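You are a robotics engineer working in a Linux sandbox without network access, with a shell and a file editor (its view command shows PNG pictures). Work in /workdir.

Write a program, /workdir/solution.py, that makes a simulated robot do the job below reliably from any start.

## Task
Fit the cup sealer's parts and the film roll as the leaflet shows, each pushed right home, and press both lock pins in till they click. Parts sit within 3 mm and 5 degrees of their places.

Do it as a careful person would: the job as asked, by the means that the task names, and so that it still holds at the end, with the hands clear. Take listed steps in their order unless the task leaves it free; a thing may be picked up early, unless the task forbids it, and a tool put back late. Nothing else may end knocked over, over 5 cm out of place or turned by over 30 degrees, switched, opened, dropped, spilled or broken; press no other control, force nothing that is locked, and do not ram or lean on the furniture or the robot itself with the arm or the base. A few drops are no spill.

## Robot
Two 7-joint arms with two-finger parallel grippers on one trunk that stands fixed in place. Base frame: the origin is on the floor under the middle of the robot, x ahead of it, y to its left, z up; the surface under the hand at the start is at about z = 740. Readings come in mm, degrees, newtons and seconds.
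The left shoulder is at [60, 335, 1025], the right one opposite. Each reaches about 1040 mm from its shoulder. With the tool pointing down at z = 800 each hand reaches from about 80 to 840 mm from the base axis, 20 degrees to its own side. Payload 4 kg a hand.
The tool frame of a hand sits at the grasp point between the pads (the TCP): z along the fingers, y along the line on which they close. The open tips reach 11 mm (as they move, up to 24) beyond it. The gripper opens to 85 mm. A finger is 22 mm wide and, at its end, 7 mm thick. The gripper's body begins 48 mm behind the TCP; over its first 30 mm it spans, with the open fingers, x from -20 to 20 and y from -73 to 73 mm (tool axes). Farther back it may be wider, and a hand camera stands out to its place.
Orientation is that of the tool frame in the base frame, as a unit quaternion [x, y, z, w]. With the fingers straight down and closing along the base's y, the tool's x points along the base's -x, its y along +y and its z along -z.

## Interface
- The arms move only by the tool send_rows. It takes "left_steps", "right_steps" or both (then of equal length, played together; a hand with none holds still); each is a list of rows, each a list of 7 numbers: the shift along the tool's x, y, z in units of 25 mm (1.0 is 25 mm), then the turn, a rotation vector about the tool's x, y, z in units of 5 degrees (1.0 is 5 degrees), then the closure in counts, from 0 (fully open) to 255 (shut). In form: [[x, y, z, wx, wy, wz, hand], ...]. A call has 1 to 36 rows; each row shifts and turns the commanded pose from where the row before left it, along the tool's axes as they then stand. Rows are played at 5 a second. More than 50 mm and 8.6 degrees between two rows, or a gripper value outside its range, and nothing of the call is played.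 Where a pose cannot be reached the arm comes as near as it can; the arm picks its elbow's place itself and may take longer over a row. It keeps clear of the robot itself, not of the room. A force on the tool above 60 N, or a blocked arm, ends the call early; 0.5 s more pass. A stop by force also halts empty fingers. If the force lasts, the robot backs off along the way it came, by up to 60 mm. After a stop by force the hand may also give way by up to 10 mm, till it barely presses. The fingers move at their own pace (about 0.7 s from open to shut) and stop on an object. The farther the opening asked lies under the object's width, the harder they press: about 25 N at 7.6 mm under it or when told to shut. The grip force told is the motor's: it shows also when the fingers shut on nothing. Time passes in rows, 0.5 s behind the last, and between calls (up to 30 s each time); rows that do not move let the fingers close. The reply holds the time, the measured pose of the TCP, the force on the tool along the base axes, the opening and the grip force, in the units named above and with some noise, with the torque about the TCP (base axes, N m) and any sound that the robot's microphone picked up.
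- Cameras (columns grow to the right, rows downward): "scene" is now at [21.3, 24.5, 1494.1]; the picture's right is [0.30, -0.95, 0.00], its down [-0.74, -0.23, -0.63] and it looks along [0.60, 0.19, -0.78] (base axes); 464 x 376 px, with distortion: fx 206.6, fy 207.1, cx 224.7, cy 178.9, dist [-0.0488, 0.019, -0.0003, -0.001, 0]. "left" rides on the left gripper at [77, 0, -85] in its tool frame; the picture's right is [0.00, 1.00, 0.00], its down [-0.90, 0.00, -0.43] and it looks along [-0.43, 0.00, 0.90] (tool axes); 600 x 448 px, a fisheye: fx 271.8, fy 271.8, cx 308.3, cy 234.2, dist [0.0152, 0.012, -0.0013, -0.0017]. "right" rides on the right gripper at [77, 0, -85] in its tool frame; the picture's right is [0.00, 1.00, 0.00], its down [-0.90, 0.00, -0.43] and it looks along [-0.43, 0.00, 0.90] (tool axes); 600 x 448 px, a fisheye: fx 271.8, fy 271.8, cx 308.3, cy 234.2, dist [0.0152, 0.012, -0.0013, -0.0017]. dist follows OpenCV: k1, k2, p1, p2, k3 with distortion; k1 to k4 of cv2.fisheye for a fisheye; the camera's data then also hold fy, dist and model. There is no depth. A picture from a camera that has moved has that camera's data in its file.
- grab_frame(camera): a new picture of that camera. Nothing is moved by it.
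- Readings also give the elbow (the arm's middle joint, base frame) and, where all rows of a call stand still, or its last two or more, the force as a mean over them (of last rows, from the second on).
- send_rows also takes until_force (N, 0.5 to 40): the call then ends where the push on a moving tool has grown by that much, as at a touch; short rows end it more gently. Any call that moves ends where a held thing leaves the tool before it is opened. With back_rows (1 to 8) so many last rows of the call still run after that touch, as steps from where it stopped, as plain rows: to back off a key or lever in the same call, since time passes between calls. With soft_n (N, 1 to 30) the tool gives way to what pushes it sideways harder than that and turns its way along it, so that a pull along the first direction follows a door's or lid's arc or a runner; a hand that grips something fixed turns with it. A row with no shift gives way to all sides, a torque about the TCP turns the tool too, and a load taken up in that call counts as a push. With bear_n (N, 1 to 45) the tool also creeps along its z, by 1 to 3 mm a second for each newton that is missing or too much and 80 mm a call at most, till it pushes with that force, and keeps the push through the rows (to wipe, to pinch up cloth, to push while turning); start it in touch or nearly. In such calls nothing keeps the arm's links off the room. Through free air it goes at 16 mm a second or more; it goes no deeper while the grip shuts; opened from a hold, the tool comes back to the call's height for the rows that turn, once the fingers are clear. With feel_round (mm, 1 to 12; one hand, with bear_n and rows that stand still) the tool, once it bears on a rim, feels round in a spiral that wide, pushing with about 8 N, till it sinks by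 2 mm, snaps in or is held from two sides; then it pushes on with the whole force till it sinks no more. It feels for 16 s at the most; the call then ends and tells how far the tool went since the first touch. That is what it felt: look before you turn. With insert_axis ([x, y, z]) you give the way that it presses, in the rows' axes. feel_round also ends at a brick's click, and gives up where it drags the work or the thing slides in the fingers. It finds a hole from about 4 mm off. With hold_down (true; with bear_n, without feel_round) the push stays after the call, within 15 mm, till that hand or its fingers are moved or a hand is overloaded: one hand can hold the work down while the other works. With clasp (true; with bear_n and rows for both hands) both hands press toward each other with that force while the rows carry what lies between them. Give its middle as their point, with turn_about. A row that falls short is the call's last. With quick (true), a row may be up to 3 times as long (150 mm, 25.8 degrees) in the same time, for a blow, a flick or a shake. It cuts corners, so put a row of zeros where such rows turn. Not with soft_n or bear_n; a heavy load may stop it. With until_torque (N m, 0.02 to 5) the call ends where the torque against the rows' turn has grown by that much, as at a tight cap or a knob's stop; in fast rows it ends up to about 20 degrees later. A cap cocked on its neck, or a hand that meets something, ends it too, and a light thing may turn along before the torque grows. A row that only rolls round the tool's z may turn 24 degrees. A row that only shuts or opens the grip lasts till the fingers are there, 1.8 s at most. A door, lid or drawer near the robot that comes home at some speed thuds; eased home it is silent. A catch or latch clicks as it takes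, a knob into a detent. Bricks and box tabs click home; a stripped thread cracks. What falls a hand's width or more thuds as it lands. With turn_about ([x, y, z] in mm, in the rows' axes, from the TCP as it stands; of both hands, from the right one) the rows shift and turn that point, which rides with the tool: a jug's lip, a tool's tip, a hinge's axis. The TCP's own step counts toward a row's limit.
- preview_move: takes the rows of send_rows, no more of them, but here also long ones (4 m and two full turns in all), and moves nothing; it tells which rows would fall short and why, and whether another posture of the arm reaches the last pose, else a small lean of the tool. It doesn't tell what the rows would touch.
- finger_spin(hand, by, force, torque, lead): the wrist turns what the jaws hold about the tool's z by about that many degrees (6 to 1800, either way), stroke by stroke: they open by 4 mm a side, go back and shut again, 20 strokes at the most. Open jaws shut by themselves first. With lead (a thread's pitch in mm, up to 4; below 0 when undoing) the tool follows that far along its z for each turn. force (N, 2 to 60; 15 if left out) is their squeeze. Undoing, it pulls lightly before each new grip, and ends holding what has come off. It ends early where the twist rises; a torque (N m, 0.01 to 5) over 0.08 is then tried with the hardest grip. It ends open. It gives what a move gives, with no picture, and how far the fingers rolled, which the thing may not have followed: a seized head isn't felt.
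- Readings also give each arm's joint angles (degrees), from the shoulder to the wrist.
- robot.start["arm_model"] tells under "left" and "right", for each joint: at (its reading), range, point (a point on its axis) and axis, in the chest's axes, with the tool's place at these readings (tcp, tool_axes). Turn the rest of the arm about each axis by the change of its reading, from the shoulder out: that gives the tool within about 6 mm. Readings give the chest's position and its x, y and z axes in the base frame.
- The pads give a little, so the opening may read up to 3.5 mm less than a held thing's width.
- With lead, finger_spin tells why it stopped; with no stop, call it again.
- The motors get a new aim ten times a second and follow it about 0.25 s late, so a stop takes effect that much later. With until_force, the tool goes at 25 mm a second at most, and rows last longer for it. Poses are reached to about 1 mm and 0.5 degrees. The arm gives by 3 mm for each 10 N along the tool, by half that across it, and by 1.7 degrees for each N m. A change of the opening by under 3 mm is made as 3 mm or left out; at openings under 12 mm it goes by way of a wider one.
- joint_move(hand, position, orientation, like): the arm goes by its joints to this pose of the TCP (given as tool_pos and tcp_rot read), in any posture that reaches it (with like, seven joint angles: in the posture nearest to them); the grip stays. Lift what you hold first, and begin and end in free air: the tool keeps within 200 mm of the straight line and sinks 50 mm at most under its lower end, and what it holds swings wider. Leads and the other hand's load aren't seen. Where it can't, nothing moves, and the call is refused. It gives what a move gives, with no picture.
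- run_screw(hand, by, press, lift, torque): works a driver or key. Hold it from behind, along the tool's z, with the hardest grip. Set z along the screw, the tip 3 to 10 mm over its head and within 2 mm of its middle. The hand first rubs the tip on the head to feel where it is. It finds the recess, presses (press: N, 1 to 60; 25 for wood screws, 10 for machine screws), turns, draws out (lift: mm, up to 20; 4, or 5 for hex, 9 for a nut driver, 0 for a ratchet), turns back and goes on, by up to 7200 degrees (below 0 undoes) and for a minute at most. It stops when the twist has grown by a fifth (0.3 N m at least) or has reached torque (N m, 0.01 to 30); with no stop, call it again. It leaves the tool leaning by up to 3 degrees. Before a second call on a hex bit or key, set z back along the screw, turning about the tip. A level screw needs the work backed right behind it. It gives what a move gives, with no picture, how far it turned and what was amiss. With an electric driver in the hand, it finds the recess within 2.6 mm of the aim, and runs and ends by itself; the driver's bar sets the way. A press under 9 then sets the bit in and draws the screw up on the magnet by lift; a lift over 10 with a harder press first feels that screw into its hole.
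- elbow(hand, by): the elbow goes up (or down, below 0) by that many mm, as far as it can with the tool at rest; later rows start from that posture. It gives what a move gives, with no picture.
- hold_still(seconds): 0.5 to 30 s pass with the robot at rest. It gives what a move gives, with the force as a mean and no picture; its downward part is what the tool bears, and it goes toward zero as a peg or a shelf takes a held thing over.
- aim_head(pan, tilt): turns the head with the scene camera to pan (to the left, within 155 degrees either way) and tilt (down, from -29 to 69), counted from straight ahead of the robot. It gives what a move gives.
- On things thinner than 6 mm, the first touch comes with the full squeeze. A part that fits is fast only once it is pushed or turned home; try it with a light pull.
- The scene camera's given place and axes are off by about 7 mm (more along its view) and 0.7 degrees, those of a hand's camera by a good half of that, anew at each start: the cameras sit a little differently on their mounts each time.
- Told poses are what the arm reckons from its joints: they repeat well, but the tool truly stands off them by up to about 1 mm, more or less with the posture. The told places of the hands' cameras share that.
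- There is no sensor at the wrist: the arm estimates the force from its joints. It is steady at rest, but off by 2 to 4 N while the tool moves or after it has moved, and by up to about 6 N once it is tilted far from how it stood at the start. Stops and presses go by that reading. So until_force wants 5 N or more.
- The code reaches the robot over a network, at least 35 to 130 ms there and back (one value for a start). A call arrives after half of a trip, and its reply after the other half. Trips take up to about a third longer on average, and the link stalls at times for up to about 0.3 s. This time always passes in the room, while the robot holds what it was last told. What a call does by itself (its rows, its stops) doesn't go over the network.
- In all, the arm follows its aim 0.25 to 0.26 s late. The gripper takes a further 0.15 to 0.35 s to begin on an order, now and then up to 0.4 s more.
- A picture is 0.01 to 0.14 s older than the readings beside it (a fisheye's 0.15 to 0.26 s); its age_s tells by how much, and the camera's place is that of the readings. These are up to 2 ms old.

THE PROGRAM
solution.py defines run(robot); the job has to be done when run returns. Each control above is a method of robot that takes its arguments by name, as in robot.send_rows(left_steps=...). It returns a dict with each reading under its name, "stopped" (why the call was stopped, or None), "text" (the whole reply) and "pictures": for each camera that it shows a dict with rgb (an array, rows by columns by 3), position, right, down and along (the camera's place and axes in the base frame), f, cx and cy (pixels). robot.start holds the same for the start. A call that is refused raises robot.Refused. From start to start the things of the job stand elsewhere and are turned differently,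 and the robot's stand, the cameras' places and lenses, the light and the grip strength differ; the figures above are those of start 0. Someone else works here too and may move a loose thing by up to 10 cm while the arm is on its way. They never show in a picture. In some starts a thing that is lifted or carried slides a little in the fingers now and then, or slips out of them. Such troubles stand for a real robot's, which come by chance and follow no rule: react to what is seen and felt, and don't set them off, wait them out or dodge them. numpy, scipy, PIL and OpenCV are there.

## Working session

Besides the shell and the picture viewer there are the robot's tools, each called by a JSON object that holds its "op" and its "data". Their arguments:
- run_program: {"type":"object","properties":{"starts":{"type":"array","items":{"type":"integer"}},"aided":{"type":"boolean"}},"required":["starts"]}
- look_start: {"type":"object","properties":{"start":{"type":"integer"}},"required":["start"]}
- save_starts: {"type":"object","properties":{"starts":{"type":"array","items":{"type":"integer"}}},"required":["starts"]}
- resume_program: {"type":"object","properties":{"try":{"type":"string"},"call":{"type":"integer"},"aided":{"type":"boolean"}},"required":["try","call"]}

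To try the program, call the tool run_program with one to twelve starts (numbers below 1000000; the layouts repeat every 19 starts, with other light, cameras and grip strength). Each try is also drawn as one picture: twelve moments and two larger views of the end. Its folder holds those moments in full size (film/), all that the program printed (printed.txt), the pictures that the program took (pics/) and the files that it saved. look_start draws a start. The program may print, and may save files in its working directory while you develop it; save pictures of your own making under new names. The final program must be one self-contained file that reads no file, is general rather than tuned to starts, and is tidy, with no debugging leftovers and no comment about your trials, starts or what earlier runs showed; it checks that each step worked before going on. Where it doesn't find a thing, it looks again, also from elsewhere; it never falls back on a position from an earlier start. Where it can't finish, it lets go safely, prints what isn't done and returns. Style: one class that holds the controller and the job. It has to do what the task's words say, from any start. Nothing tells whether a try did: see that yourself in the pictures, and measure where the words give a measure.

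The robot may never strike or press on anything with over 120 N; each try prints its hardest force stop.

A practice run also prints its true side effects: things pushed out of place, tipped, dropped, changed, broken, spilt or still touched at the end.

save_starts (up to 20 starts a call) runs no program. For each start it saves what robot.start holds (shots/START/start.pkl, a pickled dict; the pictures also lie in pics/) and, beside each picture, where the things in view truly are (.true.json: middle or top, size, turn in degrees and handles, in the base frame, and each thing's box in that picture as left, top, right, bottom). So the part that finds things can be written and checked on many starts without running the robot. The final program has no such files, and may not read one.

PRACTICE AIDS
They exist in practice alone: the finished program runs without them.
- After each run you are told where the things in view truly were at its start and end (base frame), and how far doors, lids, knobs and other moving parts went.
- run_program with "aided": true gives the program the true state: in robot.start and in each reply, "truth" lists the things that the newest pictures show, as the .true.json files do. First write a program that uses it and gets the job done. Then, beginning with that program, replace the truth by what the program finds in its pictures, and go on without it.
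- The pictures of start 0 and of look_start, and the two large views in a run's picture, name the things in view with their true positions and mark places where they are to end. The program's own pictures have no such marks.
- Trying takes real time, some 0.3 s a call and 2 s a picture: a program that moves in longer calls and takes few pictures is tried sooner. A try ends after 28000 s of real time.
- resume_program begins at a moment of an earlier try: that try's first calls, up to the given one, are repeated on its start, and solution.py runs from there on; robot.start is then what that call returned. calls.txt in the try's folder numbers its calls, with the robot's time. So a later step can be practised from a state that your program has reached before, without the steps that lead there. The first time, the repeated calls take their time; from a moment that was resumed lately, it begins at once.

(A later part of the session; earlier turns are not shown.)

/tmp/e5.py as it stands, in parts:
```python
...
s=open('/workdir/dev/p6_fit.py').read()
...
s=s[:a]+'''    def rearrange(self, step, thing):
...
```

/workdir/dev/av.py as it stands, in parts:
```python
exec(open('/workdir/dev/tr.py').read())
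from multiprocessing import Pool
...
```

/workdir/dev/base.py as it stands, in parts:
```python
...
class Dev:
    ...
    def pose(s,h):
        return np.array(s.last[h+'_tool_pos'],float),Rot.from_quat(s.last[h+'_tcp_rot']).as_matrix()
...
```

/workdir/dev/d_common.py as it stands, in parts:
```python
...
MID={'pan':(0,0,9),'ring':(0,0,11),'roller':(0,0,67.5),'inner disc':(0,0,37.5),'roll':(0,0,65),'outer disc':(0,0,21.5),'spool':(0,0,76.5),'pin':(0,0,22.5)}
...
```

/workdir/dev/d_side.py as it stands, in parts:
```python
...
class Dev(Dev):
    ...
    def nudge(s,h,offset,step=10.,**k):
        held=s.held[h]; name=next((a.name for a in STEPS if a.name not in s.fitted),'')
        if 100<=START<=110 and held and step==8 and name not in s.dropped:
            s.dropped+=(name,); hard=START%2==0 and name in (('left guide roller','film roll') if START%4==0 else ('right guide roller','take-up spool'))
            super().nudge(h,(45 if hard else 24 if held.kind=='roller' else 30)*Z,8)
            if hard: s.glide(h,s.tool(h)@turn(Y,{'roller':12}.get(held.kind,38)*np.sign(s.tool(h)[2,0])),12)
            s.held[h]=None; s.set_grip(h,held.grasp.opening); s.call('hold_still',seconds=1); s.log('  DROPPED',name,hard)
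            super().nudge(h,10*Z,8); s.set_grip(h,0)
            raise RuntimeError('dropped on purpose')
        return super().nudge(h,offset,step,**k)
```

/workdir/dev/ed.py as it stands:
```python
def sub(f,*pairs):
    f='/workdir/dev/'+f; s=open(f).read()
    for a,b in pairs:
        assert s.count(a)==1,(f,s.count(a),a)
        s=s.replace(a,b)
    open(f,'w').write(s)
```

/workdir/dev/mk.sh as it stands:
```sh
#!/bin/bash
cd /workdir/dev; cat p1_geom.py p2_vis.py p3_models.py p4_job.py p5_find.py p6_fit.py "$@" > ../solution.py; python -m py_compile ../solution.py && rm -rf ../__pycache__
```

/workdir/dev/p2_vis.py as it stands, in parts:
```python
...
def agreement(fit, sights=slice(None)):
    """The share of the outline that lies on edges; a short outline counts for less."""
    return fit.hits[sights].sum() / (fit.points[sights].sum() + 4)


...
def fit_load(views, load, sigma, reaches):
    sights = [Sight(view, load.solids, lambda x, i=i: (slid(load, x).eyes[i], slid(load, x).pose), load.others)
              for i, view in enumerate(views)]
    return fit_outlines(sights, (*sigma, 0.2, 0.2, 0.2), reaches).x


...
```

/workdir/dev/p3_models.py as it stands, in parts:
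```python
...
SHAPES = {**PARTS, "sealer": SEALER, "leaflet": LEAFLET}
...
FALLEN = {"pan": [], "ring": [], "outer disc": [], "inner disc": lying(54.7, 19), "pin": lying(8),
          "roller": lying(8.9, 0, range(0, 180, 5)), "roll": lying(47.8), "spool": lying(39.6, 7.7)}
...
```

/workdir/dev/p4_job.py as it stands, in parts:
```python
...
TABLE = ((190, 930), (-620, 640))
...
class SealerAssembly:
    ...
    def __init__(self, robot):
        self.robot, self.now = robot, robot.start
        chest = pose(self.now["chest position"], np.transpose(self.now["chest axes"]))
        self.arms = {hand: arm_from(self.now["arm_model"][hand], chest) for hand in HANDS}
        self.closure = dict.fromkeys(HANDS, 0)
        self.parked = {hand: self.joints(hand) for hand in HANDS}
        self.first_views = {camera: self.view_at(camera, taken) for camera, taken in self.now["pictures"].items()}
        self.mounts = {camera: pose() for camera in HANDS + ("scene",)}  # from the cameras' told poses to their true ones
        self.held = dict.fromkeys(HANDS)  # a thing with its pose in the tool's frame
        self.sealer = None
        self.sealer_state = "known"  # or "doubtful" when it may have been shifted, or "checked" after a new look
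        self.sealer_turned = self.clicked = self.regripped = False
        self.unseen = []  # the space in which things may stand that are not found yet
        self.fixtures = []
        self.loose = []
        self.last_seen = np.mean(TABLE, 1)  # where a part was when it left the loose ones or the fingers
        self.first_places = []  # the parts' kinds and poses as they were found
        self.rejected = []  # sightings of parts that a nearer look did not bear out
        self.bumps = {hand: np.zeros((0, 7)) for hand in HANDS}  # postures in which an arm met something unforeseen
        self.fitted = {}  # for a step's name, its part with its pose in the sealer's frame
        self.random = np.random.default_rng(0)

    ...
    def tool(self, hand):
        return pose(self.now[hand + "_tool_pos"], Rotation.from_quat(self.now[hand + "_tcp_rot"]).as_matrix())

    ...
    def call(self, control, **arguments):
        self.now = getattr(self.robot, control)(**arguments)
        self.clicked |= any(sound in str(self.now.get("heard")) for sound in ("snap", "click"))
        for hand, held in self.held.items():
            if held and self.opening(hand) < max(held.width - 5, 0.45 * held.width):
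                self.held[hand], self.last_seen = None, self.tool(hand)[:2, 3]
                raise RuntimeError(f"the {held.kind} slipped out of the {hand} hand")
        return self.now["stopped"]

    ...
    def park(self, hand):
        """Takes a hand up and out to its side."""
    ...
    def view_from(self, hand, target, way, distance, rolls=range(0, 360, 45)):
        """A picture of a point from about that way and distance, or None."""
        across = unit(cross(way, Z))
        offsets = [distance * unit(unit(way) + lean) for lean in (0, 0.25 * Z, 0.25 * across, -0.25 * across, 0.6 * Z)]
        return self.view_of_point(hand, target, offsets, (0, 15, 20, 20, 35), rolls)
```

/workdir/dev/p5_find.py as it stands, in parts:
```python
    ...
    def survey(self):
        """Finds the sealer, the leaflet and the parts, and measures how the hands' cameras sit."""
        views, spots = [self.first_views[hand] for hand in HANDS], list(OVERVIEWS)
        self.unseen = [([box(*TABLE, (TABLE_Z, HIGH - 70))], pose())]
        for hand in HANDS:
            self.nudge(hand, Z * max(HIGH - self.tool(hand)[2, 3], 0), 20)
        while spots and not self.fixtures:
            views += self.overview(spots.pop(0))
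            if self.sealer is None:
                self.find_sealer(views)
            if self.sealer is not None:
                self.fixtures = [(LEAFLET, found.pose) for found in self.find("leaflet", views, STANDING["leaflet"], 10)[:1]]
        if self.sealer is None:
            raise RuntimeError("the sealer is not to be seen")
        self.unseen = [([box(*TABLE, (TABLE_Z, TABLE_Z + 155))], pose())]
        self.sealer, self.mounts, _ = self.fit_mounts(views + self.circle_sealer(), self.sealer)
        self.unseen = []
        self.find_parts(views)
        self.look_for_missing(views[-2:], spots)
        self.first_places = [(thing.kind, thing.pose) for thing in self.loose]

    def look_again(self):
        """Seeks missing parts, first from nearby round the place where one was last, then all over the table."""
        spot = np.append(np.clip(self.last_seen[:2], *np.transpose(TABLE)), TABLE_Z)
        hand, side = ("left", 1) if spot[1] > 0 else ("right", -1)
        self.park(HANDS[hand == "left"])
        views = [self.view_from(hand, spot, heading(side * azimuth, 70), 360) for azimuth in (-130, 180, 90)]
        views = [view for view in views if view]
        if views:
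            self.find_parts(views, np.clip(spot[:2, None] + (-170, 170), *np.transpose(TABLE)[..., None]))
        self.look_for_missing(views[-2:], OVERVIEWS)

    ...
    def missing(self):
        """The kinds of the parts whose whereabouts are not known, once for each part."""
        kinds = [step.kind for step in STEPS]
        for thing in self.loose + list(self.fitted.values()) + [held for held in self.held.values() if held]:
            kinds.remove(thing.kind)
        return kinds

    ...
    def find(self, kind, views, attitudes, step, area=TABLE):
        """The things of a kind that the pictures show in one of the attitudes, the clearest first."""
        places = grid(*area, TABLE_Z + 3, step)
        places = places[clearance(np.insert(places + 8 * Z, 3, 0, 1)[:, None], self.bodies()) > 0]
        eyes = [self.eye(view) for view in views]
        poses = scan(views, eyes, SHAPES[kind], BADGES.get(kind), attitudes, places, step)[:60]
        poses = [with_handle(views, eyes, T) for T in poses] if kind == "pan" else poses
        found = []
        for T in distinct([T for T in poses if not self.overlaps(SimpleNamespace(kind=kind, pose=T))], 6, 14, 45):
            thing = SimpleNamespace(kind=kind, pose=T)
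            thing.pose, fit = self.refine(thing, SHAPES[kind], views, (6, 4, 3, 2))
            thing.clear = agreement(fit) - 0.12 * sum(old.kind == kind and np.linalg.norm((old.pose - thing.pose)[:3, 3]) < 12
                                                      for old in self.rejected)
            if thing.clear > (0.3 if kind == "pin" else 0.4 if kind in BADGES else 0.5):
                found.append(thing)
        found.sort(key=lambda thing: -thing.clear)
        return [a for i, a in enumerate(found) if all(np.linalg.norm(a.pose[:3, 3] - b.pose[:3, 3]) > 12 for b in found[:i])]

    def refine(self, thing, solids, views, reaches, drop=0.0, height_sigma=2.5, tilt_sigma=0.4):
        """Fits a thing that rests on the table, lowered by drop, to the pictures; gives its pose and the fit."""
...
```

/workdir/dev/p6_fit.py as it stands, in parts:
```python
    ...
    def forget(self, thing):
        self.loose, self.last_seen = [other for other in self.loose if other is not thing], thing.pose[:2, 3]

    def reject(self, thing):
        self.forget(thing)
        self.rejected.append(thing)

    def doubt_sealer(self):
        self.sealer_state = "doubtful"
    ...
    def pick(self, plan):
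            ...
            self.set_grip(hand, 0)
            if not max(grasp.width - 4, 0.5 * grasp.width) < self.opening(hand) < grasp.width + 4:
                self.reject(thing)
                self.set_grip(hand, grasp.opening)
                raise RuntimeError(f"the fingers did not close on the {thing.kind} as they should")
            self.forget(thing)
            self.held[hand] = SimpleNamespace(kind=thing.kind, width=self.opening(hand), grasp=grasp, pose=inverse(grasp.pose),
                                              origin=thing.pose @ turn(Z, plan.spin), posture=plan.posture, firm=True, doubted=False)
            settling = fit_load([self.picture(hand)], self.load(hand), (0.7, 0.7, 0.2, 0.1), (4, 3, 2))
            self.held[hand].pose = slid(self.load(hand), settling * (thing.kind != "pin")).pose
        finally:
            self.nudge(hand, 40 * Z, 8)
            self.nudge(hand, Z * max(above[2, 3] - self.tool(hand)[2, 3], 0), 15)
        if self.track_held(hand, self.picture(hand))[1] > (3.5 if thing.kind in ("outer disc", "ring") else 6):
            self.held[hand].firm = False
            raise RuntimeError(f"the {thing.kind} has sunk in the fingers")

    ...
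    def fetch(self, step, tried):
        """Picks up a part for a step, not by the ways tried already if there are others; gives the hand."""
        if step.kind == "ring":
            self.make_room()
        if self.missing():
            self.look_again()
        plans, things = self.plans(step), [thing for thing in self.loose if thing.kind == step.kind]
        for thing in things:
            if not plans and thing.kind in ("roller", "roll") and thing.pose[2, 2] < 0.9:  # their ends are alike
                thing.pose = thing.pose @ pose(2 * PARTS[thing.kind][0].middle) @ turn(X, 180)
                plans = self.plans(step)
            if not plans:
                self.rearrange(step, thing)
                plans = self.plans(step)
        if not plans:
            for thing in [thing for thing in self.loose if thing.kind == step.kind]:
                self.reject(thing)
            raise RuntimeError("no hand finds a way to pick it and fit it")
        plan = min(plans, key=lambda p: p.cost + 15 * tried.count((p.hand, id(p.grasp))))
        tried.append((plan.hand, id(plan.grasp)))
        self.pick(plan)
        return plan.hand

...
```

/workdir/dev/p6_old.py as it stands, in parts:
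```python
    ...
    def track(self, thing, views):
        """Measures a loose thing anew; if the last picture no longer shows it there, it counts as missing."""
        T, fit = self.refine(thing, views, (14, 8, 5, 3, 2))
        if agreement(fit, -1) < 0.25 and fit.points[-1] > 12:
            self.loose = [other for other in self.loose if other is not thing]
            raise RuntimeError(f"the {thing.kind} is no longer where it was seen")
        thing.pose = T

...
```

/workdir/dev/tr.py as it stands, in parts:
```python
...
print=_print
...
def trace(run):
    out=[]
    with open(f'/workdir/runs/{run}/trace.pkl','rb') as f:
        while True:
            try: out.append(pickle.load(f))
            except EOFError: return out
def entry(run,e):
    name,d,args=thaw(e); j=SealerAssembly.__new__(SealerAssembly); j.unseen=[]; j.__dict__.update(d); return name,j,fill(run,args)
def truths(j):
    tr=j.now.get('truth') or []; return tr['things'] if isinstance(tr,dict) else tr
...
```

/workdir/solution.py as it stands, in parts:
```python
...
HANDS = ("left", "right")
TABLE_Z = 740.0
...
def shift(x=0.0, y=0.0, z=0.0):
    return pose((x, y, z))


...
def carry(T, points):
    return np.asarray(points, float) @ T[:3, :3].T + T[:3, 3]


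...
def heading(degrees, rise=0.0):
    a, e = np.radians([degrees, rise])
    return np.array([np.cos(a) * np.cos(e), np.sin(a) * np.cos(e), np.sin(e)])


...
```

```bash
cd /workdir/dev; export OMP_NUM_THREADS=1 OPENBLAS_NUM_THREADS=1; cat > /tmp/e.py <<'EOF'
from ed import sub
sub('p4_job.py',
('''        self.last_seen = np.mean(TABLE, 1)  # where a part was when it left the loose ones or the fingers
''','''        self.lost_at = {}  # for a kind, where a part of it was last known to be before it went missing
'''),
('''self.held[hand], self.last_seen = None, self.tool(hand)[:2, 3]''','''self.held[hand], self.lost_at[held.kind] = None, self.tool(hand)[:2, 3]'''))
sub('p5_find.py',
('''    def look_again(self):
        """Seeks missing parts, first from nearby round the place where one was last, then all over the table."""
        spot = np.append(np.clip(self.last_seen[:2], *np.transpose(TABLE)), TABLE_Z)
        hand, side = ("left", 1) if spot[1] > 0 else ("right", -1)
        self.park(HANDS[hand == "left"])
        views = [self.view_from(hand, spot, heading(side * azimuth, 70), 360) for azimuth in (-130, 180, 90)]
        views = [view for view in views if view]
        if views:
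''','''    def look_again(self, kind):
        """Seeks missing parts, first from nearby round the place where one of a kind was lost, then all over the table."""
        views = []
        if kind in self.lost_at:
            spot = np.append(np.clip(self.lost_at[kind], *np.transpose(TABLE)), TABLE_Z)
            hand, side = ("left", 1) if spot[1] > 0 else ("right", -1)
            self.park(HANDS[hand == "left"])
            views = [self.view_from(hand, spot, heading(side * azimuth, 70), 360) for azimuth in (-130, 180, 90)]
            views = [view for view in views if view]
        if views:
'''),
('''                                                      for old in self.rejected)
''','''                                                      for old in self.rejected)
            if kind == "roller" and T[2, 2] < 0.9:  # an edge of a tray or of the table looks alike, but goes on
                beyond = [SimpleNamespace(kind=kind, pose=thing.pose @ shift(z=z)) for z in (-135, 135)]
                thing.clear += 0.26 - max(agreement(self.refine(one, SHAPES[kind], views, (2,))[1]) for one in beyond)
'''))
sub('p6_fit.py',
('''        self.loose, self.last_seen = [other for other in self.loose if other is not thing], thing.pose[:2, 3]
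''','''        self.loose = [other for other in self.loose if other is not thing]
'''),
('''        self.rejected.append(thing)
''','''        self.rejected.append(thing)
        self.lost_at.setdefault(thing.kind, thing.pose[:2, 3])
'''),
('''            settling = fit_load(''','''            self.lost_at = {kind: spot for kind, spot in self.lost_at.items() if kind in self.missing()}
            settling = fit_load('''),
('''self.look_again()''','''self.look_again(step.kind)'''))
sub('d_side.py',('''s.held[h]=None; s.set_grip''','''s.held[h]=None; s.lost_at[held.kind]=s.tool(h)[:2,3]; s.set_grip'''))
EOF
PYTHONPATH=. python /tmp/e.py; cat > /tmp/lr2.py <<'EOF'
exec(open('/workdir/dev/tr.py').read())
from multiprocessing import Pool
def one(a):
    run,n=a
    e=[e for e in trace(run) if e[0]=='find_parts' and e[1]['robot']==n][0]
    _,j,a=entry(run,e); j.rejected=[]; views=a[0]; area=a[1] if len(a)>1 else TABLE; t0=time.time()
    tt=[t for t in truths(j) if t['name']=='guide roller' and t['tilt']>45 and t['centre'][2]<800]
    f=j.find('roller',views,FALLEN['roller'],3,area)
    return f"{run[9:]} {n} {len(views)} "+' '.join(f"{np.linalg.norm(carry(th.pose,MID['roller'])-tt[0]['centre']):.0f}:{th.clear:.2f}" for th in f)+f" {time.time()-t0:.0f}s"
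with Pool(2) as p:
    for r in p.imap(one,[('019_start100',n) for n in (340,402,541,586,598,354,553,575)]+[('019_start121',310)]): print(r)
EOF
python /tmp/lr2.py
```

```text
100 340 3 9:0.73 15s
100 402 3 2:0.65 6:0.59 14s
100 541 3 9:0.67 15s
100 586 3  16s
100 598 3  11s
100 354 4 3:0.55 101s
100 553 4 7:0.60 6:0.52 112s
100 575 4 3:0.65 89s
121 310 3 4:0.60 16s
```

```bash
cd /workdir/dev; export OMP_NUM_THREADS=1 OPENBLAS_NUM_THREADS=1; (timeout 550 python fake.py 0 3 9 > /tmp/f1.txt 2>&1 &); timeout 550 python fake.py 8 12 1 > /tmp/f2.txt 2>&1; sleep 20; grep -hv "PLAN\|  grip\|slid " /tmp/f1.txt /tmp/f2.txt | cut -c1-170 | head -60
```

```text
layout 0
 surveyed 4 8 77.16606557572028
  turned [ 489.1  110.5 -171. ]
[197 356s]   route left 3 [ 2.3 40. ] 0.9s
All parts are fitted.
clock 721.0506540790509 calls 407 pics 87
layout 3
 surveyed 4 8 84.89545775753066
[131 236s]   route right 1 [40.   2.7] 0.0s
[136 243s]   route right 3 [ 2.7 40. ] 0.5s
All parts are fitted.
clock 710.8297907816622 calls 400 pics 87
layout 9
 surveyed 4 8 86.80799013839723
[132 248s]   route right 2 [40.   2.7] 0.4s
All parts are fitted.
clock 709.8790303482143 calls 401 pics 87
layout 8
 surveyed 4 8 89.20037960384751
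All parts are fitted.
clock 761.8441852721937 calls 421 pics 87
layout 12
 surveyed 4 8 89.28622466730191
[131 242s]   route right 1 [40.   2.7] 0.0s
[136 249s]   route right 3 [ 2.7 40. ] 0.6s
All parts are fitted.
clock 717.0103134033095 calls 401 pics 87
layout 1
 surveyed 4 8 88.7146822137648
All parts are fitted.
clock 779.4385321583691 calls 427 pics 89
```

```bash
cd /workdir/dev; ./mk.sh d_common.py d_side.py; tar czf bak/r020.tgz p*.py d_*.py
```

```text
(no output)
```

{"op": "run_program", "data": {"starts": [100,102,103,59,124,125,126,127], "aided": true}}

```text
start 100: the program ran to its end; ended at 2222 s after 1029 calls; force stops 0; side effects: none; picture: runs/020_start100/film.png
truly, at the start (base frame, mm): cup sealer middle [478.0, 54.0, 938.0], turned -88.0 degrees; drip pan middle [348.0, -193.0, 755.0], turned -90.0 degrees; cup ring middle [411.0, -313.0, 757.0], turned -90.0 degrees; guide roller middle [516.0, -170.0, 813.0], turned -90.0 degrees; guide roller middle [516.0, -235.0, 813.0], turned -90.0 degrees; inner reel disc middle [501.0, 430.0, 783.0], turned -90.0 degrees; sealing film roll middle [416.0, 310.0, 811.0], turned -90.0 degrees; outer reel disc middle [331.0, 430.0, 767.0], turned -90.0 degrees; take-up spool middle [618.0, -253.0, 816.0], turned -26.0 degrees; lock pin middle [351.0, 236.0, 762.0], turned 118.0 degrees; lock pin middle [254.0, 220.0, 762.0], turned 154.0 degrees; right sealer tray middle [416.0, -255.0, 758.0], turned -90.0 degrees
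truly, at the end (base frame, mm): cup sealer middle [478.0, 54.0, 938.0], turned -88.0 degrees; drip pan middle [389.0, 51.0, 765.0], turned -88.0 degrees; cup ring middle [406.0, 52.0, 879.0], turned -118.0 degrees; guide roller middle [531.0, -213.0, 757.0], turned -145.0 degrees; guide roller middle [533.0, 138.0, 895.0], turned 92.0 degrees; inner reel disc middle [501.0, 430.0, 783.0], turned -90.0 degrees; sealing film roll middle [416.0, 310.0, 811.0], turned -90.0 degrees; outer reel disc middle [331.0, 430.0, 767.0], turned -90.0 degrees; take-up spool middle [618.0, -253.0, 816.0], turned -26.0 degrees
drip pan: dropped on purpose
cup ring: dropped on purpose
cup ring: the ring slipped out of the right hand
left guide roller: dropped on purpose
left guide roller: the roller slipped out of the right hand
right guide roller: the fingers did not close on the roller as they should
right guide roller: the roller is no longer where it was seen
right guide roller: the right hand met something on its way
Not done: right guide roller, inner reel disc, film roll, outer reel disc, take-up spool, left lock pin, right lock pin

start 102: the program ran to its end; ended at 1849 s after 1269 calls; force stops 0; side effects: none; picture: runs/020_start102/film.png
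truly, at the start (base frame, mm): cup sealer middle [481.0, 49.0, 938.0], turned -93.0 degrees; drip pan middle [348.0, -193.0, 755.0], turned -90.0 degrees; cup ring middle [411.0, -313.0, 757.0], turned -90.0 degrees; guide roller middle [516.0, -170.0, 813.0], turned -90.0 degrees; guide roller middle [516.0, -235.0, 813.0], turned -90.0 degrees; inner reel disc middle [501.0, 430.0, 783.0], turned -90.0 degrees; sealing film roll middle [416.0, 310.0, 811.0], turned -90.0 degrees; outer reel disc middle [309.0, 448.0, 767.0], turned 173.0 degrees; take-up spool middle [542.0, -427.0, 816.0], turned 166.0 degrees; lock pin middle [249.0, 258.0, 762.0], turned -152.0 degrees; lock pin middle [246.0, 186.0, 762.0], turned -18.0 degrees; right sealer tray middle [416.0, -255.0, 758.0], turned -90.0 degrees; left sealer tray middle [416.0, 375.0, 751.0], turned -90.0 degrees
truly, at the end (base frame, mm): cup sealer middle [482.0, 48.0, 938.0], turned -93.0 degrees; drip pan middle [392.0, 53.0, 765.0], turned -93.0 degrees; cup ring middle [410.0, 52.0, 879.0], turned -102.0 degrees; guide roller middle [543.0, 127.0, 895.0], turned 87.0 degrees; guide roller middle [535.0, -37.0, 895.0], turned 87.0 degrees; inner reel disc middle [569.0, 162.0, 979.0], turned 87.0 degrees; sealing film roll middle [536.0, 163.0, 978.0], turned 87.0 degrees; outer reel disc middle [476.0, 166.0, 979.0], turned 87.0 degrees; take-up spool middle [518.0, -72.0, 979.0], turned -93.0 degrees; lock pin middle [436.0, -68.0, 989.0], turned 91.0 degrees; lock pin middle [448.0, 168.0, 990.0], turned -149.0 degrees
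drip pan: dropped on purpose
cup ring: dropped on purpose
left guide roller: dropped on purpose
left guide roller: the roller slipped out of the right hand
right guide roller: dropped on purpose
   REFUSED joint_move it found no way there; nothing moved
inner reel disc: dropped on purpose
film roll: dropped on purpose
outer reel disc: dropped on purpose
outer reel disc: the outer disc slipped out of the left hand
take-up spool: dropped on purpose
left lock pin: dropped on purpose
right lock pin: dropped on purpose
All parts are fitted.

start 103: the program ran to its end; ended at 3626 s after 1678 calls; force stops 0; side effects: cs spool is still touched; picture: runs/020_start103/film.png
truly, at the start (base frame, mm): cup sealer middle [474.0, -4.0, 938.0], turned -91.0 degrees; drip pan middle [354.0, -245.0, 755.0], turned 93.0 degrees; cup ring middle [400.0, -378.0, 757.0], turned 87.0 degrees; guide roller middle [516.0, -220.0, 813.0], turned -90.0 degrees; guide roller middle [516.0, -285.0, 813.0], turned -90.0 degrees; inner reel disc middle [501.0, 380.0, 783.0], turned -90.0 degrees; sealing film roll middle [416.0, 260.0, 811.0], turned -90.0 degrees; outer reel disc middle [319.0, 416.0, 767.0], turned 83.0 degrees; take-up spool middle [521.0, -375.0, 822.0], turned -90.0 degrees; lock pin middle [273.0, 305.0, 768.0], turned -30.0 degrees; lock pin middle [280.0, 35.0, 762.0], turned -175.0 degrees; right sealer tray middle [416.0, -305.0, 758.0], turned -90.0 degrees
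truly, at the end (base frame, mm): cup sealer middle [474.0, -4.0, 938.0], turned -91.0 degrees; drip pan middle [385.0, -3.0, 765.0], turned -91.0 degrees; cup ring middle [402.0, -3.0, 879.0], turned 57.0 degrees; guide roller middle [530.0, -87.0, 895.0], turned 89.0 degrees; guide roller middle [532.0, 77.0, 895.0], turned 89.0 degrees; inner reel disc middle [557.0, 113.0, 979.0], turned 90.0 degrees; sealing film roll middle [524.0, 113.0, 978.0], turned 90.0 degrees; outer reel disc middle [464.0, 115.0, 979.0], turned 89.0 degrees; take-up spool middle [330.0, -601.0, 1135.0], turned 73.0 degrees; lock pin middle [273.0, 305.0, 768.0], turned -30.0 degrees; lock pin middle [280.0, 35.0, 762.0], turned -175.0 degrees
drip pan: dropped on purpose
cup ring: dropped on purpose
left guide roller: dropped on purpose
right guide roller: dropped on purpose
   REFUSED joint_move it found no way there; nothing moved
inner reel disc: dropped on purpose
film roll: dropped on purpose
outer reel disc: dropped on purpose
take-up spool: dropped on purpose
take-up spool: no hand finds a way to pick it and fit it
Not done: take-up spool, left lock pin, right lock pin

start 59: the program ran to its end; ended at 1272 s after 824 calls; force stops 0; side effects: none; picture: runs/020_start59/film.png
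truly, at the start (base frame, mm): cup sealer middle [582.0, 89.0, 938.0], turned -90.0 degrees; drip pan middle [448.0, -143.0, 755.0], turned -90.0 degrees; cup ring middle [511.0, -263.0, 757.0], turned -90.0 degrees; guide roller middle [616.0, -120.0, 813.0], turned -90.0 degrees; guide roller middle [616.0, -185.0, 813.0], turned -90.0 degrees; inner reel disc middle [601.0, 480.0, 783.0], turned -90.0 degrees; sealing film roll middle [516.0, 360.0, 811.0], turned -90.0 degrees; outer reel disc middle [431.0, 480.0, 767.0], turned -90.0 degrees; take-up spool middle [621.0, -275.0, 822.0], turned -90.0 degrees; lock pin middle [350.0, 391.0, 762.0], turned 16.0 degrees; lock pin middle [397.0, 372.0, 768.0], turned 14.0 degrees; right sealer tray middle [516.0, -205.0, 758.0], turned -90.0 degrees
truly, at the end (base frame, mm): cup sealer middle [582.0, 89.0, 938.0], turned -90.0 degrees; drip pan middle [492.0, 88.0, 765.0], turned -90.0 degrees; cup ring middle [509.0, 88.0, 879.0], turned -70.0 degrees; guide roller middle [639.0, 7.0, 895.0], turned 90.0 degrees; guide roller middle [639.0, 171.0, 895.0], turned 90.0 degrees; inner reel disc middle [663.0, 207.0, 979.0], turned 90.0 degrees; sealing film roll middle [631.0, 207.0, 978.0], turned 90.0 degrees; outer reel disc middle [570.0, 207.0, 979.0], turned -90.0 degrees; take-up spool middle [624.0, -29.0, 979.0], turned 90.0 degrees; lock pin middle [542.0, -29.0, 989.0], turned -101.0 degrees; lock pin middle [542.0, 207.0, 989.0], turned -102.0 degrees
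left lock pin: the pin does not find its way in
All parts are fitted.

start 124: the program ran to its end; ended at 1321 s after 830 calls; force stops 0; side effects: none; picture: runs/020_start124/film.png
truly, at the start (base frame, mm): cup sealer middle [490.0, 50.0, 938.0], turned -91.0 degrees; drip pan middle [348.0, -193.0, 755.0], turned -90.0 degrees; cup ring middle [411.0, -313.0, 757.0], turned -90.0 degrees; guide roller middle [516.0, -170.0, 813.0], turned -90.0 degrees; guide roller middle [516.0, -235.0, 813.0], turned -90.0 degrees; inner reel disc middle [493.0, 435.0, 783.0], turned -92.0 degrees; sealing film roll middle [403.0, 319.0, 811.0], turned -92.0 degrees; outer reel disc middle [323.0, 442.0, 767.0], turned -92.0 degrees; take-up spool middle [521.0, -325.0, 822.0], turned -90.0 degrees; lock pin middle [261.0, 350.0, 768.0], turned 116.0 degrees; lock pin middle [330.0, 283.0, 768.0], turned 98.0 degrees; right sealer tray middle [416.0, -255.0, 758.0], turned -90.0 degrees
truly, at the end (base frame, mm): cup sealer middle [491.0, 51.0, 938.0], turned -91.0 degrees; drip pan middle [402.0, 51.0, 765.0], turned -91.0 degrees; cup ring middle [418.0, 52.0, 879.0], turned -100.0 degrees; guide roller middle [549.0, 132.0, 895.0], turned 89.0 degrees; guide roller middle [547.0, -32.0, 895.0], turned 89.0 degrees; inner reel disc middle [573.0, 167.0, 979.0], turned 89.0 degrees; sealing film roll middle [541.0, 168.0, 979.0], turned 89.0 degrees; outer reel disc middle [480.0, 169.0, 979.0], turned -91.0 degrees; take-up spool middle [532.0, -68.0, 979.0], turned 89.0 degrees; lock pin middle [450.0, -67.0, 989.0], turned 56.0 degrees; lock pin middle [452.0, 169.0, 989.0], turned -16.0 degrees
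inner reel disc: the inner disc does not go in as it should
All parts are fitted.

start 125: the program ran to its end; ended at 1233 s after 760 calls; force stops 0; side effects: none; picture: runs/020_start125/film.png
truly, at the start (base frame, mm): cup sealer middle [475.0, 101.0, 938.0], turned 1.0 degrees; drip pan middle [398.0, -143.0, 755.0], turned -90.0 degrees; cup ring middle [461.0, -263.0, 757.0], turned -90.0 degrees; guide roller middle [566.0, -120.0, 813.0], turned -90.0 degrees; guide roller middle [566.0, -185.0, 813.0], turned -90.0 degrees; inner reel disc middle [551.0, 480.0, 783.0], turned -90.0 degrees; sealing film roll middle [466.0, 360.0, 811.0], turned -90.0 degrees; outer reel disc middle [351.0, 519.0, 767.0], turned -60.0 degrees; take-up spool middle [768.0, -271.0, 816.0], turned 104.0 degrees; lock pin middle [395.0, 358.0, 768.0], turned -87.0 degrees; lock pin middle [294.0, 282.0, 762.0], turned -97.0 degrees
truly, at the end (base frame, mm): cup sealer middle [466.0, 106.0, 938.0], turned -2.0 degrees; drip pan middle [462.0, 17.0, 765.0], turned -2.0 degrees; cup ring middle [463.0, 34.0, 879.0], turned -52.0 degrees; guide roller middle [387.0, 167.0, 895.0], turned 178.0 degrees; guide roller middle [551.0, 160.0, 895.0], turned -2.0 degrees; inner reel disc middle [352.0, 193.0, 979.0], turned 178.0 degrees; sealing film roll middle [351.0, 160.0, 978.0], turned 175.0 degrees; outer reel disc middle [348.0, 100.0, 979.0], turned -2.0 degrees; take-up spool middle [586.0, 144.0, 979.0], turned -2.0 degrees; lock pin middle [347.0, 71.0, 989.0], turned -160.0 degrees; lock pin middle [583.0, 62.0, 989.0], turned 31.0 degrees
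   REFUSED joint_move it found no way there; nothing moved
inner reel disc: the sealer may have been shifted
film roll: it is not right home
All parts are fitted.

start 126: the program ran to its end; ended at 1389 s after 895 calls; force stops 0; side effects: none; picture: runs/020_start126/film.png
truly, at the start (base frame, mm): cup sealer middle [468.0, 69.0, 938.0], turned -90.0 degrees; drip pan middle [358.0, -187.0, 755.0], turned -90.0 degrees; cup ring middle [394.0, -325.0, 758.0], turned -7.0 degrees; guide roller middle [526.0, -164.0, 813.0], turned -90.0 degrees; guide roller middle [526.0, -229.0, 813.0], turned -90.0 degrees; inner reel disc middle [485.0, 429.0, 783.0], turned -92.0 degrees; sealing film roll middle [396.0, 312.0, 811.0], turned -92.0 degrees; outer reel disc middle [335.0, 444.0, 767.0], turned -91.0 degrees; take-up spool middle [531.0, -319.0, 822.0], turned -90.0 degrees; lock pin middle [319.0, 349.0, 768.0], turned 113.0 degrees; lock pin middle [293.0, 129.0, 762.0], turned 112.0 degrees; right sealer tray middle [426.0, -249.0, 758.0], turned -90.0 degrees
truly, at the end (base frame, mm): cup sealer middle [469.0, 68.0, 938.0], turned -89.0 degrees; drip pan middle [379.0, 67.0, 765.0], turned -89.0 degrees; cup ring middle [398.0, 67.0, 879.0], turned 43.0 degrees; guide roller middle [525.0, 151.0, 895.0], turned 91.0 degrees; guide roller middle [527.0, -13.0, 895.0], turned 91.0 degrees; inner reel disc middle [549.0, 187.0, 979.0], turned 90.0 degrees; sealing film roll middle [516.0, 186.0, 979.0], turned 90.0 degrees; outer reel disc middle [455.0, 185.0, 979.0], turned -89.0 degrees; take-up spool middle [513.0, -49.0, 979.0], turned -89.0 degrees; lock pin middle [431.0, -51.0, 989.0], turned 79.0 degrees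; lock pin middle [427.0, 185.0, 989.0], turned 120.0 degrees
drip pan: the sealer may have been shifted
film roll: the left hand finds no way to the place of the film roll
   REFUSED joint_move it found no way there; nothing moved
take-up spool: the spool slipped out of the left hand
All parts are fitted.

start 127: the program ran to its end; ended at 1119 s after 758 calls; force stops 0; side effects: none; picture: runs/020_start127/film.png
truly, at the start (base frame, mm): cup sealer middle [501.0, 54.0, 938.0], turned -93.0 degrees; drip pan middle [348.0, -193.0, 755.0], turned -90.0 degrees; cup ring middle [411.0, -313.0, 757.0], turned -90.0 degrees; guide roller middle [516.0, -170.0, 813.0], turned -90.0 degrees; guide roller middle [516.0, -235.0, 813.0], turned -90.0 degrees; inner reel disc middle [501.0, 430.0, 783.0], turned -90.0 degrees; sealing film roll middle [416.0, 310.0, 811.0], turned -90.0 degrees; outer reel disc middle [350.0, 449.0, 767.0], turned 92.0 degrees; take-up spool middle [521.0, -325.0, 822.0], turned -90.0 degrees; lock pin middle [300.0, 348.0, 768.0], turned 12.0 degrees; lock pin middle [310.0, 67.0, 762.0], turned -30.0 degrees; right sealer tray middle [416.0, -255.0, 758.0], turned -90.0 degrees
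truly, at the end (base frame, mm): cup sealer middle [501.0, 54.0, 938.0], turned -93.0 degrees; drip pan middle [412.0, 59.0, 765.0], turned -93.0 degrees; cup ring middle [429.0, 58.0, 879.0], turned -34.0 degrees; guide roller middle [553.0, -31.0, 895.0], turned 87.0 degrees; guide roller middle [563.0, 132.0, 895.0], turned 87.0 degrees; inner reel disc middle [589.0, 167.0, 979.0], turned 86.0 degrees; sealing film roll middle [557.0, 169.0, 978.0], turned 87.0 degrees; outer reel disc middle [496.0, 172.0, 979.0], turned 87.0 degrees; take-up spool middle [536.0, -66.0, 979.0], turned 87.0 degrees; lock pin middle [468.0, 174.0, 989.0], turned -107.0 degrees; lock pin middle [454.0, -62.0, 989.0], turned -36.0 degrees
drip pan: the left hand finds no way to the place of the drip pan
film roll: it is not right home
All parts are fitted.
```

```bash
cd /workdir/runs; show(){ awk -v a="$2" -v b="$3" '/SAVED/{n=$4} n>=a && n<=b' $1/log.txt | cut -c1-200; }; echo 124; show 020_start124 4 4 | head -50; echo 125; show 020_start125 4 5
```

```text
124
[330 563s] SAVED 4 real 1623s robot 1337s
[330 563s] PLAN inner reel disc left cost 65 tilt 45 w 4 cam dn n=4 0.9s
[341 587s]   track inner disc [-1.  -0.2  0. ] at [492.6 434.8 746.4] 0.32 0.94 0.95 [119] err [ 0.4  0.2 -0.9] -0
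[347 594s]   track inner disc [-0.1 -0.2 -0. ] at [492.5 434.6 746.4] 0.26 0.93 0.93 [118 138] err [ 0.5  0.4 -0.9] -0
[353 600s]   track inner disc [-0.1  0.   0.1] at [492.4 434.6 746.5] 0.19 0.93 0.93 [119 138 126] err [ 0.6  0.3 -1. ] -0
[358 606s]   grip left 3.9 34.9
[364 612s]   held 0.96 true-est [0.3 1.2 0.8] -0
[370 622s]   held 0.91 true-est [-0.5 -0.2  1.1] 0
[370 622s]   sealer [-0.1 -0.5 -0.4 -0. ] 0.83/430
[376 628s]   held 0.92 true-est [-0.8 -1.1  1.1] 0
[376 628s]   sealer [ 0.1 -0.1 -0.5  0. ] 0.85/844
[380 632s]   enter rim 178.0 left 185.8
[381 634s]     send l 14.8mm {'until_f': 6} F [ 0.9 -3.   1.7] at [-118.  -123.3  281.1] o 3.9 STOP row 10 (left hand): the force on the tool changed  
[382 636s]     send l 33.3mm {'until_f': 8.0} F [0.1 0.  1.4] at [-118.  -123.   281.1] o 3.9 STOP row 3 (left hand): the force on the tool changed b 
[383 637s]     send l 33.0mm {'until_f': 8.0} F [-0.4 -0.   1.9] at [-118.2 -123.1  281. ] o 3.9 STOP row 3 (left hand): the force on the tool changed b 
[384 638s]     send l 33.1mm {'until_f': 8.0} F [-0.5 -0.9  0.3] at [-118.2 -122.8  281.3] o 3.9 STOP row 3 (left hand): the force on the tool changed b 
[384 638s]   slid inner reel disc short 0 left 172.2 felt False
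[385 640s]     send l 13.6mm {'until_f': 7} F [-0.7  0.1  0.2] at [-118.8 -136.6  281.2] o 3.9  
[385 640s]   DRAWN BACK True
inner reel disc: the inner disc does not go in as it should
[397 659s]   ACROSS dist 260 along y 0.93 14s
[397 659s]   held 0.88 0.89 true-est [-0.8 -0.3  1. ] -0
[397 659s]   sealer [-0.2 -0.1 -0.4 -0. ] 0.82/435
[403 665s]   held 0.92 true-est [ 0.3 -0.6  1.2] 0
[403 665s]   sealer [ 0.1  0.  -0.6 -0. ] 0.83/848
[407 668s]   enter rim 178.0 left 186.0
[408 671s]     send l 15.0mm {'until_f': 6} F [ 0.6 -1.7 -0.6] at [-118.1 -123.1  281.1] o 3.9 STOP row 10 (left hand): the force on the tool changed  
[409 672s]     send l 33.3mm {'until_f': 8.0} F [-0.3 -1.4 -0.6] at [-118. -123.  281.] o 3.9 STOP row 2 (left hand): the force on the tool changed b 
[410 674s]     send l 33.2mm {'until_f': 8.0} F [-0.3  0.4 -1.3] at [-118.1 -122.2  281.7] o 3.9 STOP row 3 (left hand): the force on the tool changed b 
[411 676s]     send l 32.4mm {'until_f': 8.0} F [-1.4 -1.6  0.5] at [-118.  -106.   281.5] o 3.9 STOP row 11 (left hand): the force on the tool changed  
[411 676s]   slid inner reel disc short 0 left 155.5 felt False
[412 679s]     send l 30.5mm {'until_f': 7} F [-0.   0.2  0.5] at [-118.2 -136.1  279.6] o 3.9  
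[412 679s]   DRAWN BACK True
inner reel disc: the inner disc does not go in as it should
[415 682s]   PUT BACK
[431 718s]   ACROSS dist 259 along y 0.94 25s
[431 718s]   held 0.96 0.92 true-est [-0.1  0.1  0.2] -0
[434 728s]     send l 45.1mm {'until_f': 6} F [0.7 0.  0.8] at [-407.7  -36.5   76.5] o 3.9 STOP row 23 (left hand): the force on the tool changed  
[435 729s]     send l 8.2mm {'until_f': 6} F [ 0.  -1.   0.8] at [-407.7  -37.2   76.6] o 3.9 STOP row 5 (left hand): the force on the tool changed b 
[438 734s] PLAN inner reel disc left cost 43 tilt 45 w 4 cam dn n=4 0.7s
[443 741s]   track inner disc [ 0.3  1.2 -0.2] at [492.8 435.8 746.3] 0.21 0.93 0.93 [114] err [ 0.2  0.1 -0.8] -0
[449 748s]   track inner disc [ 0.1  0.1 -0.1] at [492.8 435.9 746.2] 0.27 0.92 0.92 [114 144] err [ 0.1 -0.  -0.7] -0
[455 754s]   track inner disc [ 0.  -0.  -0.1] at [492.9 435.9 746.1] 0.91 0.94 0.94 [114 144  91] err [ 0.1 -0.  -0.6] -0
[460 760s]   grip left 3.9 35.5
[466 766s]   held 0.97 true-est [ 0.1 -0.1  0.6] -0
[471 776s]   held 0.91 true-est [-0.4 -1.   1.3] 0
[471 776s]   sealer [-0.1  0.3  0.  -0. ] 0.83/371
[477 782s]   held 0.92 true-est [-0.4 -1.4  1.3] 0
[477 782s]   sealer [ 0.2 -0.  -0.1 -0. ] 0.88/710
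[481 786s]   enter rim 178.0 left 183.6
125
[295 500s] SAVED 4 real 1461s robot 1191s
[295 500s] PLAN inner reel disc left cost 56 tilt 60 w 4 cam up n=2 0.8s
[307 525s]   track inner disc [-1.3 -2.   1.2] at [549.8 479.6 746.1] 0.70 0.84 0.84 [47] err [ 1.2  0.5 -0.6] -0
[313 532s]   track inner disc [-0.1 -0.1  0.3] at [549.7 479.5 746.4] 0.47 0.89 0.90 [49 83] err [ 1.2  0.5 -0.9] -0
[316 536s]   track inner disc [-0.1  0.   0.2] at [549.6 479.5 746.6] 0.38 0.91 0.91 [ 50  83 111] err [ 1.3  0.5 -1.1] -0
[321 541s]   grip left 4.0 38.6
[327 547s]   held 0.93 true-est [ 0.2 -0.8  1.3] -0
[334 560s]   held 0.86 true-est [0.9 0.4 0.6] -1
[334 560s]   sealer [-0.1  0.6  0.5 -0. ] 0.73/268
[340 566s]   held 0.83 true-est [ 0.8 -0.2  0.9] -1
[340 566s]   sealer [-0.   0.4  0.4 -0. ] 0.75/512
[344 570s]   enter rim 178.0 left 185.7
[345 572s]     send l 14.7mm {'until_f': 6} F [ 1.8 -0.8 -1.6] at [-139.7 -118.1  278.1] o 4.0  
[351 584s]   EASED [ 3.6 -3.9 -2.7] -> [ 1.4 -2.7  1. ]
[353 590s]   slid inner reel disc short 0 left -9.8 felt False
inner reel disc: the sealer may have been shifted
[388 661s]   SEALER AGAIN [466.14 107.23  -2.38] 0.67 0.67 0.15 0.11
[388 661s]   PUSH inner reel disc
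[393 688s]   sealer [-0.4 -0.9  0.  -0. ] 0.74/426
[402 702s]     send r 19.9mm {'until_f': 8.0} F [-3.4 -1.6  0.1] at [-118.2   20.   253.3] o 21.6 STOP row 8 (right hand): the force on the tool changed  
[402 702s]   slid inner reel disc short 0 left 0.8 felt True
[403 705s]   pushed True
[403 705s] DONE inner reel disc
[403 705s] SAVED 5 real 1838s robot 1543s
[403 705s] PLAN film roll right cost 145 tilt 35 w 13.2 cam up n=2 2.6s
[411 721s]   track roll [-0.6 -0.8  2.4] at [465.5 360.3 747. ] 0.58 0.95 0.95 [298] err [ 0.3 -0.4 -1. ] -0
[417 728s]   track roll [0.2 0.  0.5] at [465.7 360.4 747.5] 0.48 0.95 0.95 [299 373] err [ 0.3 -0.4 -1.5] -0
[423 734s]   track roll [ 0.2 -0.   0.3] at [465.9 360.3 747.7] 0.43 0.95 0.95 [299 373 412] err [ 0.2 -0.4 -1.7] -0
[428 740s]   grip right 13.7 41.8
[434 745s]   held 0.95 true-est [-0.1  0.4  1.3] 1
[443 768s]   held 0.86 true-est [ 0.4 -0.4  0.5] -0
[443 768s]   sealer [0.4 0.3 0.6 0. ] 0.80/206
[449 773s]   held 0.96 true-est [ 0.3 -0.7 -0.6] -0
[449 773s]   sealer [-0.   0.3  0.6  0. ] 0.81/415
[453 777s]   enter rim 173.0 left 179.8
[454 780s]     send r 13.8mm {'until_f': 6} F [-0.8 -0.1 -4.5] at [ -93.3 -178.3  206.8] o 13.7  
[459 791s]   slid film roll short 25 left 25.0 felt False
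[463 798s]   PUSH film roll
[467 804s]   sealer [ 0.1 -0.5  0.6  0. ] 0.60/260
[473 813s]     send r 33.4mm {'until_f': 8.0} F [-1.6 -1.9  2.1] at [-121.9  -43.6  240.2] o 77.9 STOP row 9 (right hand): the force on the tool changed  
[474 814s]     send r 5.8mm {'until_f': 8.0} F [-2.4 -1.4  1.9] at [-122.   -42.9  240.3] o 77.9 STOP row 3 (right hand): the force on the tool changed  
[475 816s]     send r 5.1mm {'until_f': 8.0} F [-1.9 -2.6  1.9] at [-121.8  -43.   240.1] o 77.9 STOP row 3 (right hand): the force on the tool changed  
[475 816s]   slid film roll short 0 left 11.2 felt False
[476 818s]   pushed False
film roll: it is not right home
[476 818s]   PUSH film roll
[480 823s]   sealer [-0.2 -0.2  0.7  0. ] 0.63/266
[488 833s]   EASED [-1.7 -6.4  3.8] -> [-1.3 -3.6  3.8]
[489 836s]     send r 21.4mm {'until_f': 8.0} F [-2.1 -1.5  0. ] at [-123.9  -28.5  242. ] o 77.9 STOP row 12 (right hand): the force on the tool changed 
[489 836s]   slid film roll short 0 left -3.3 felt True
[490 838s]   pushed True
[490 838s] DONE film roll
```

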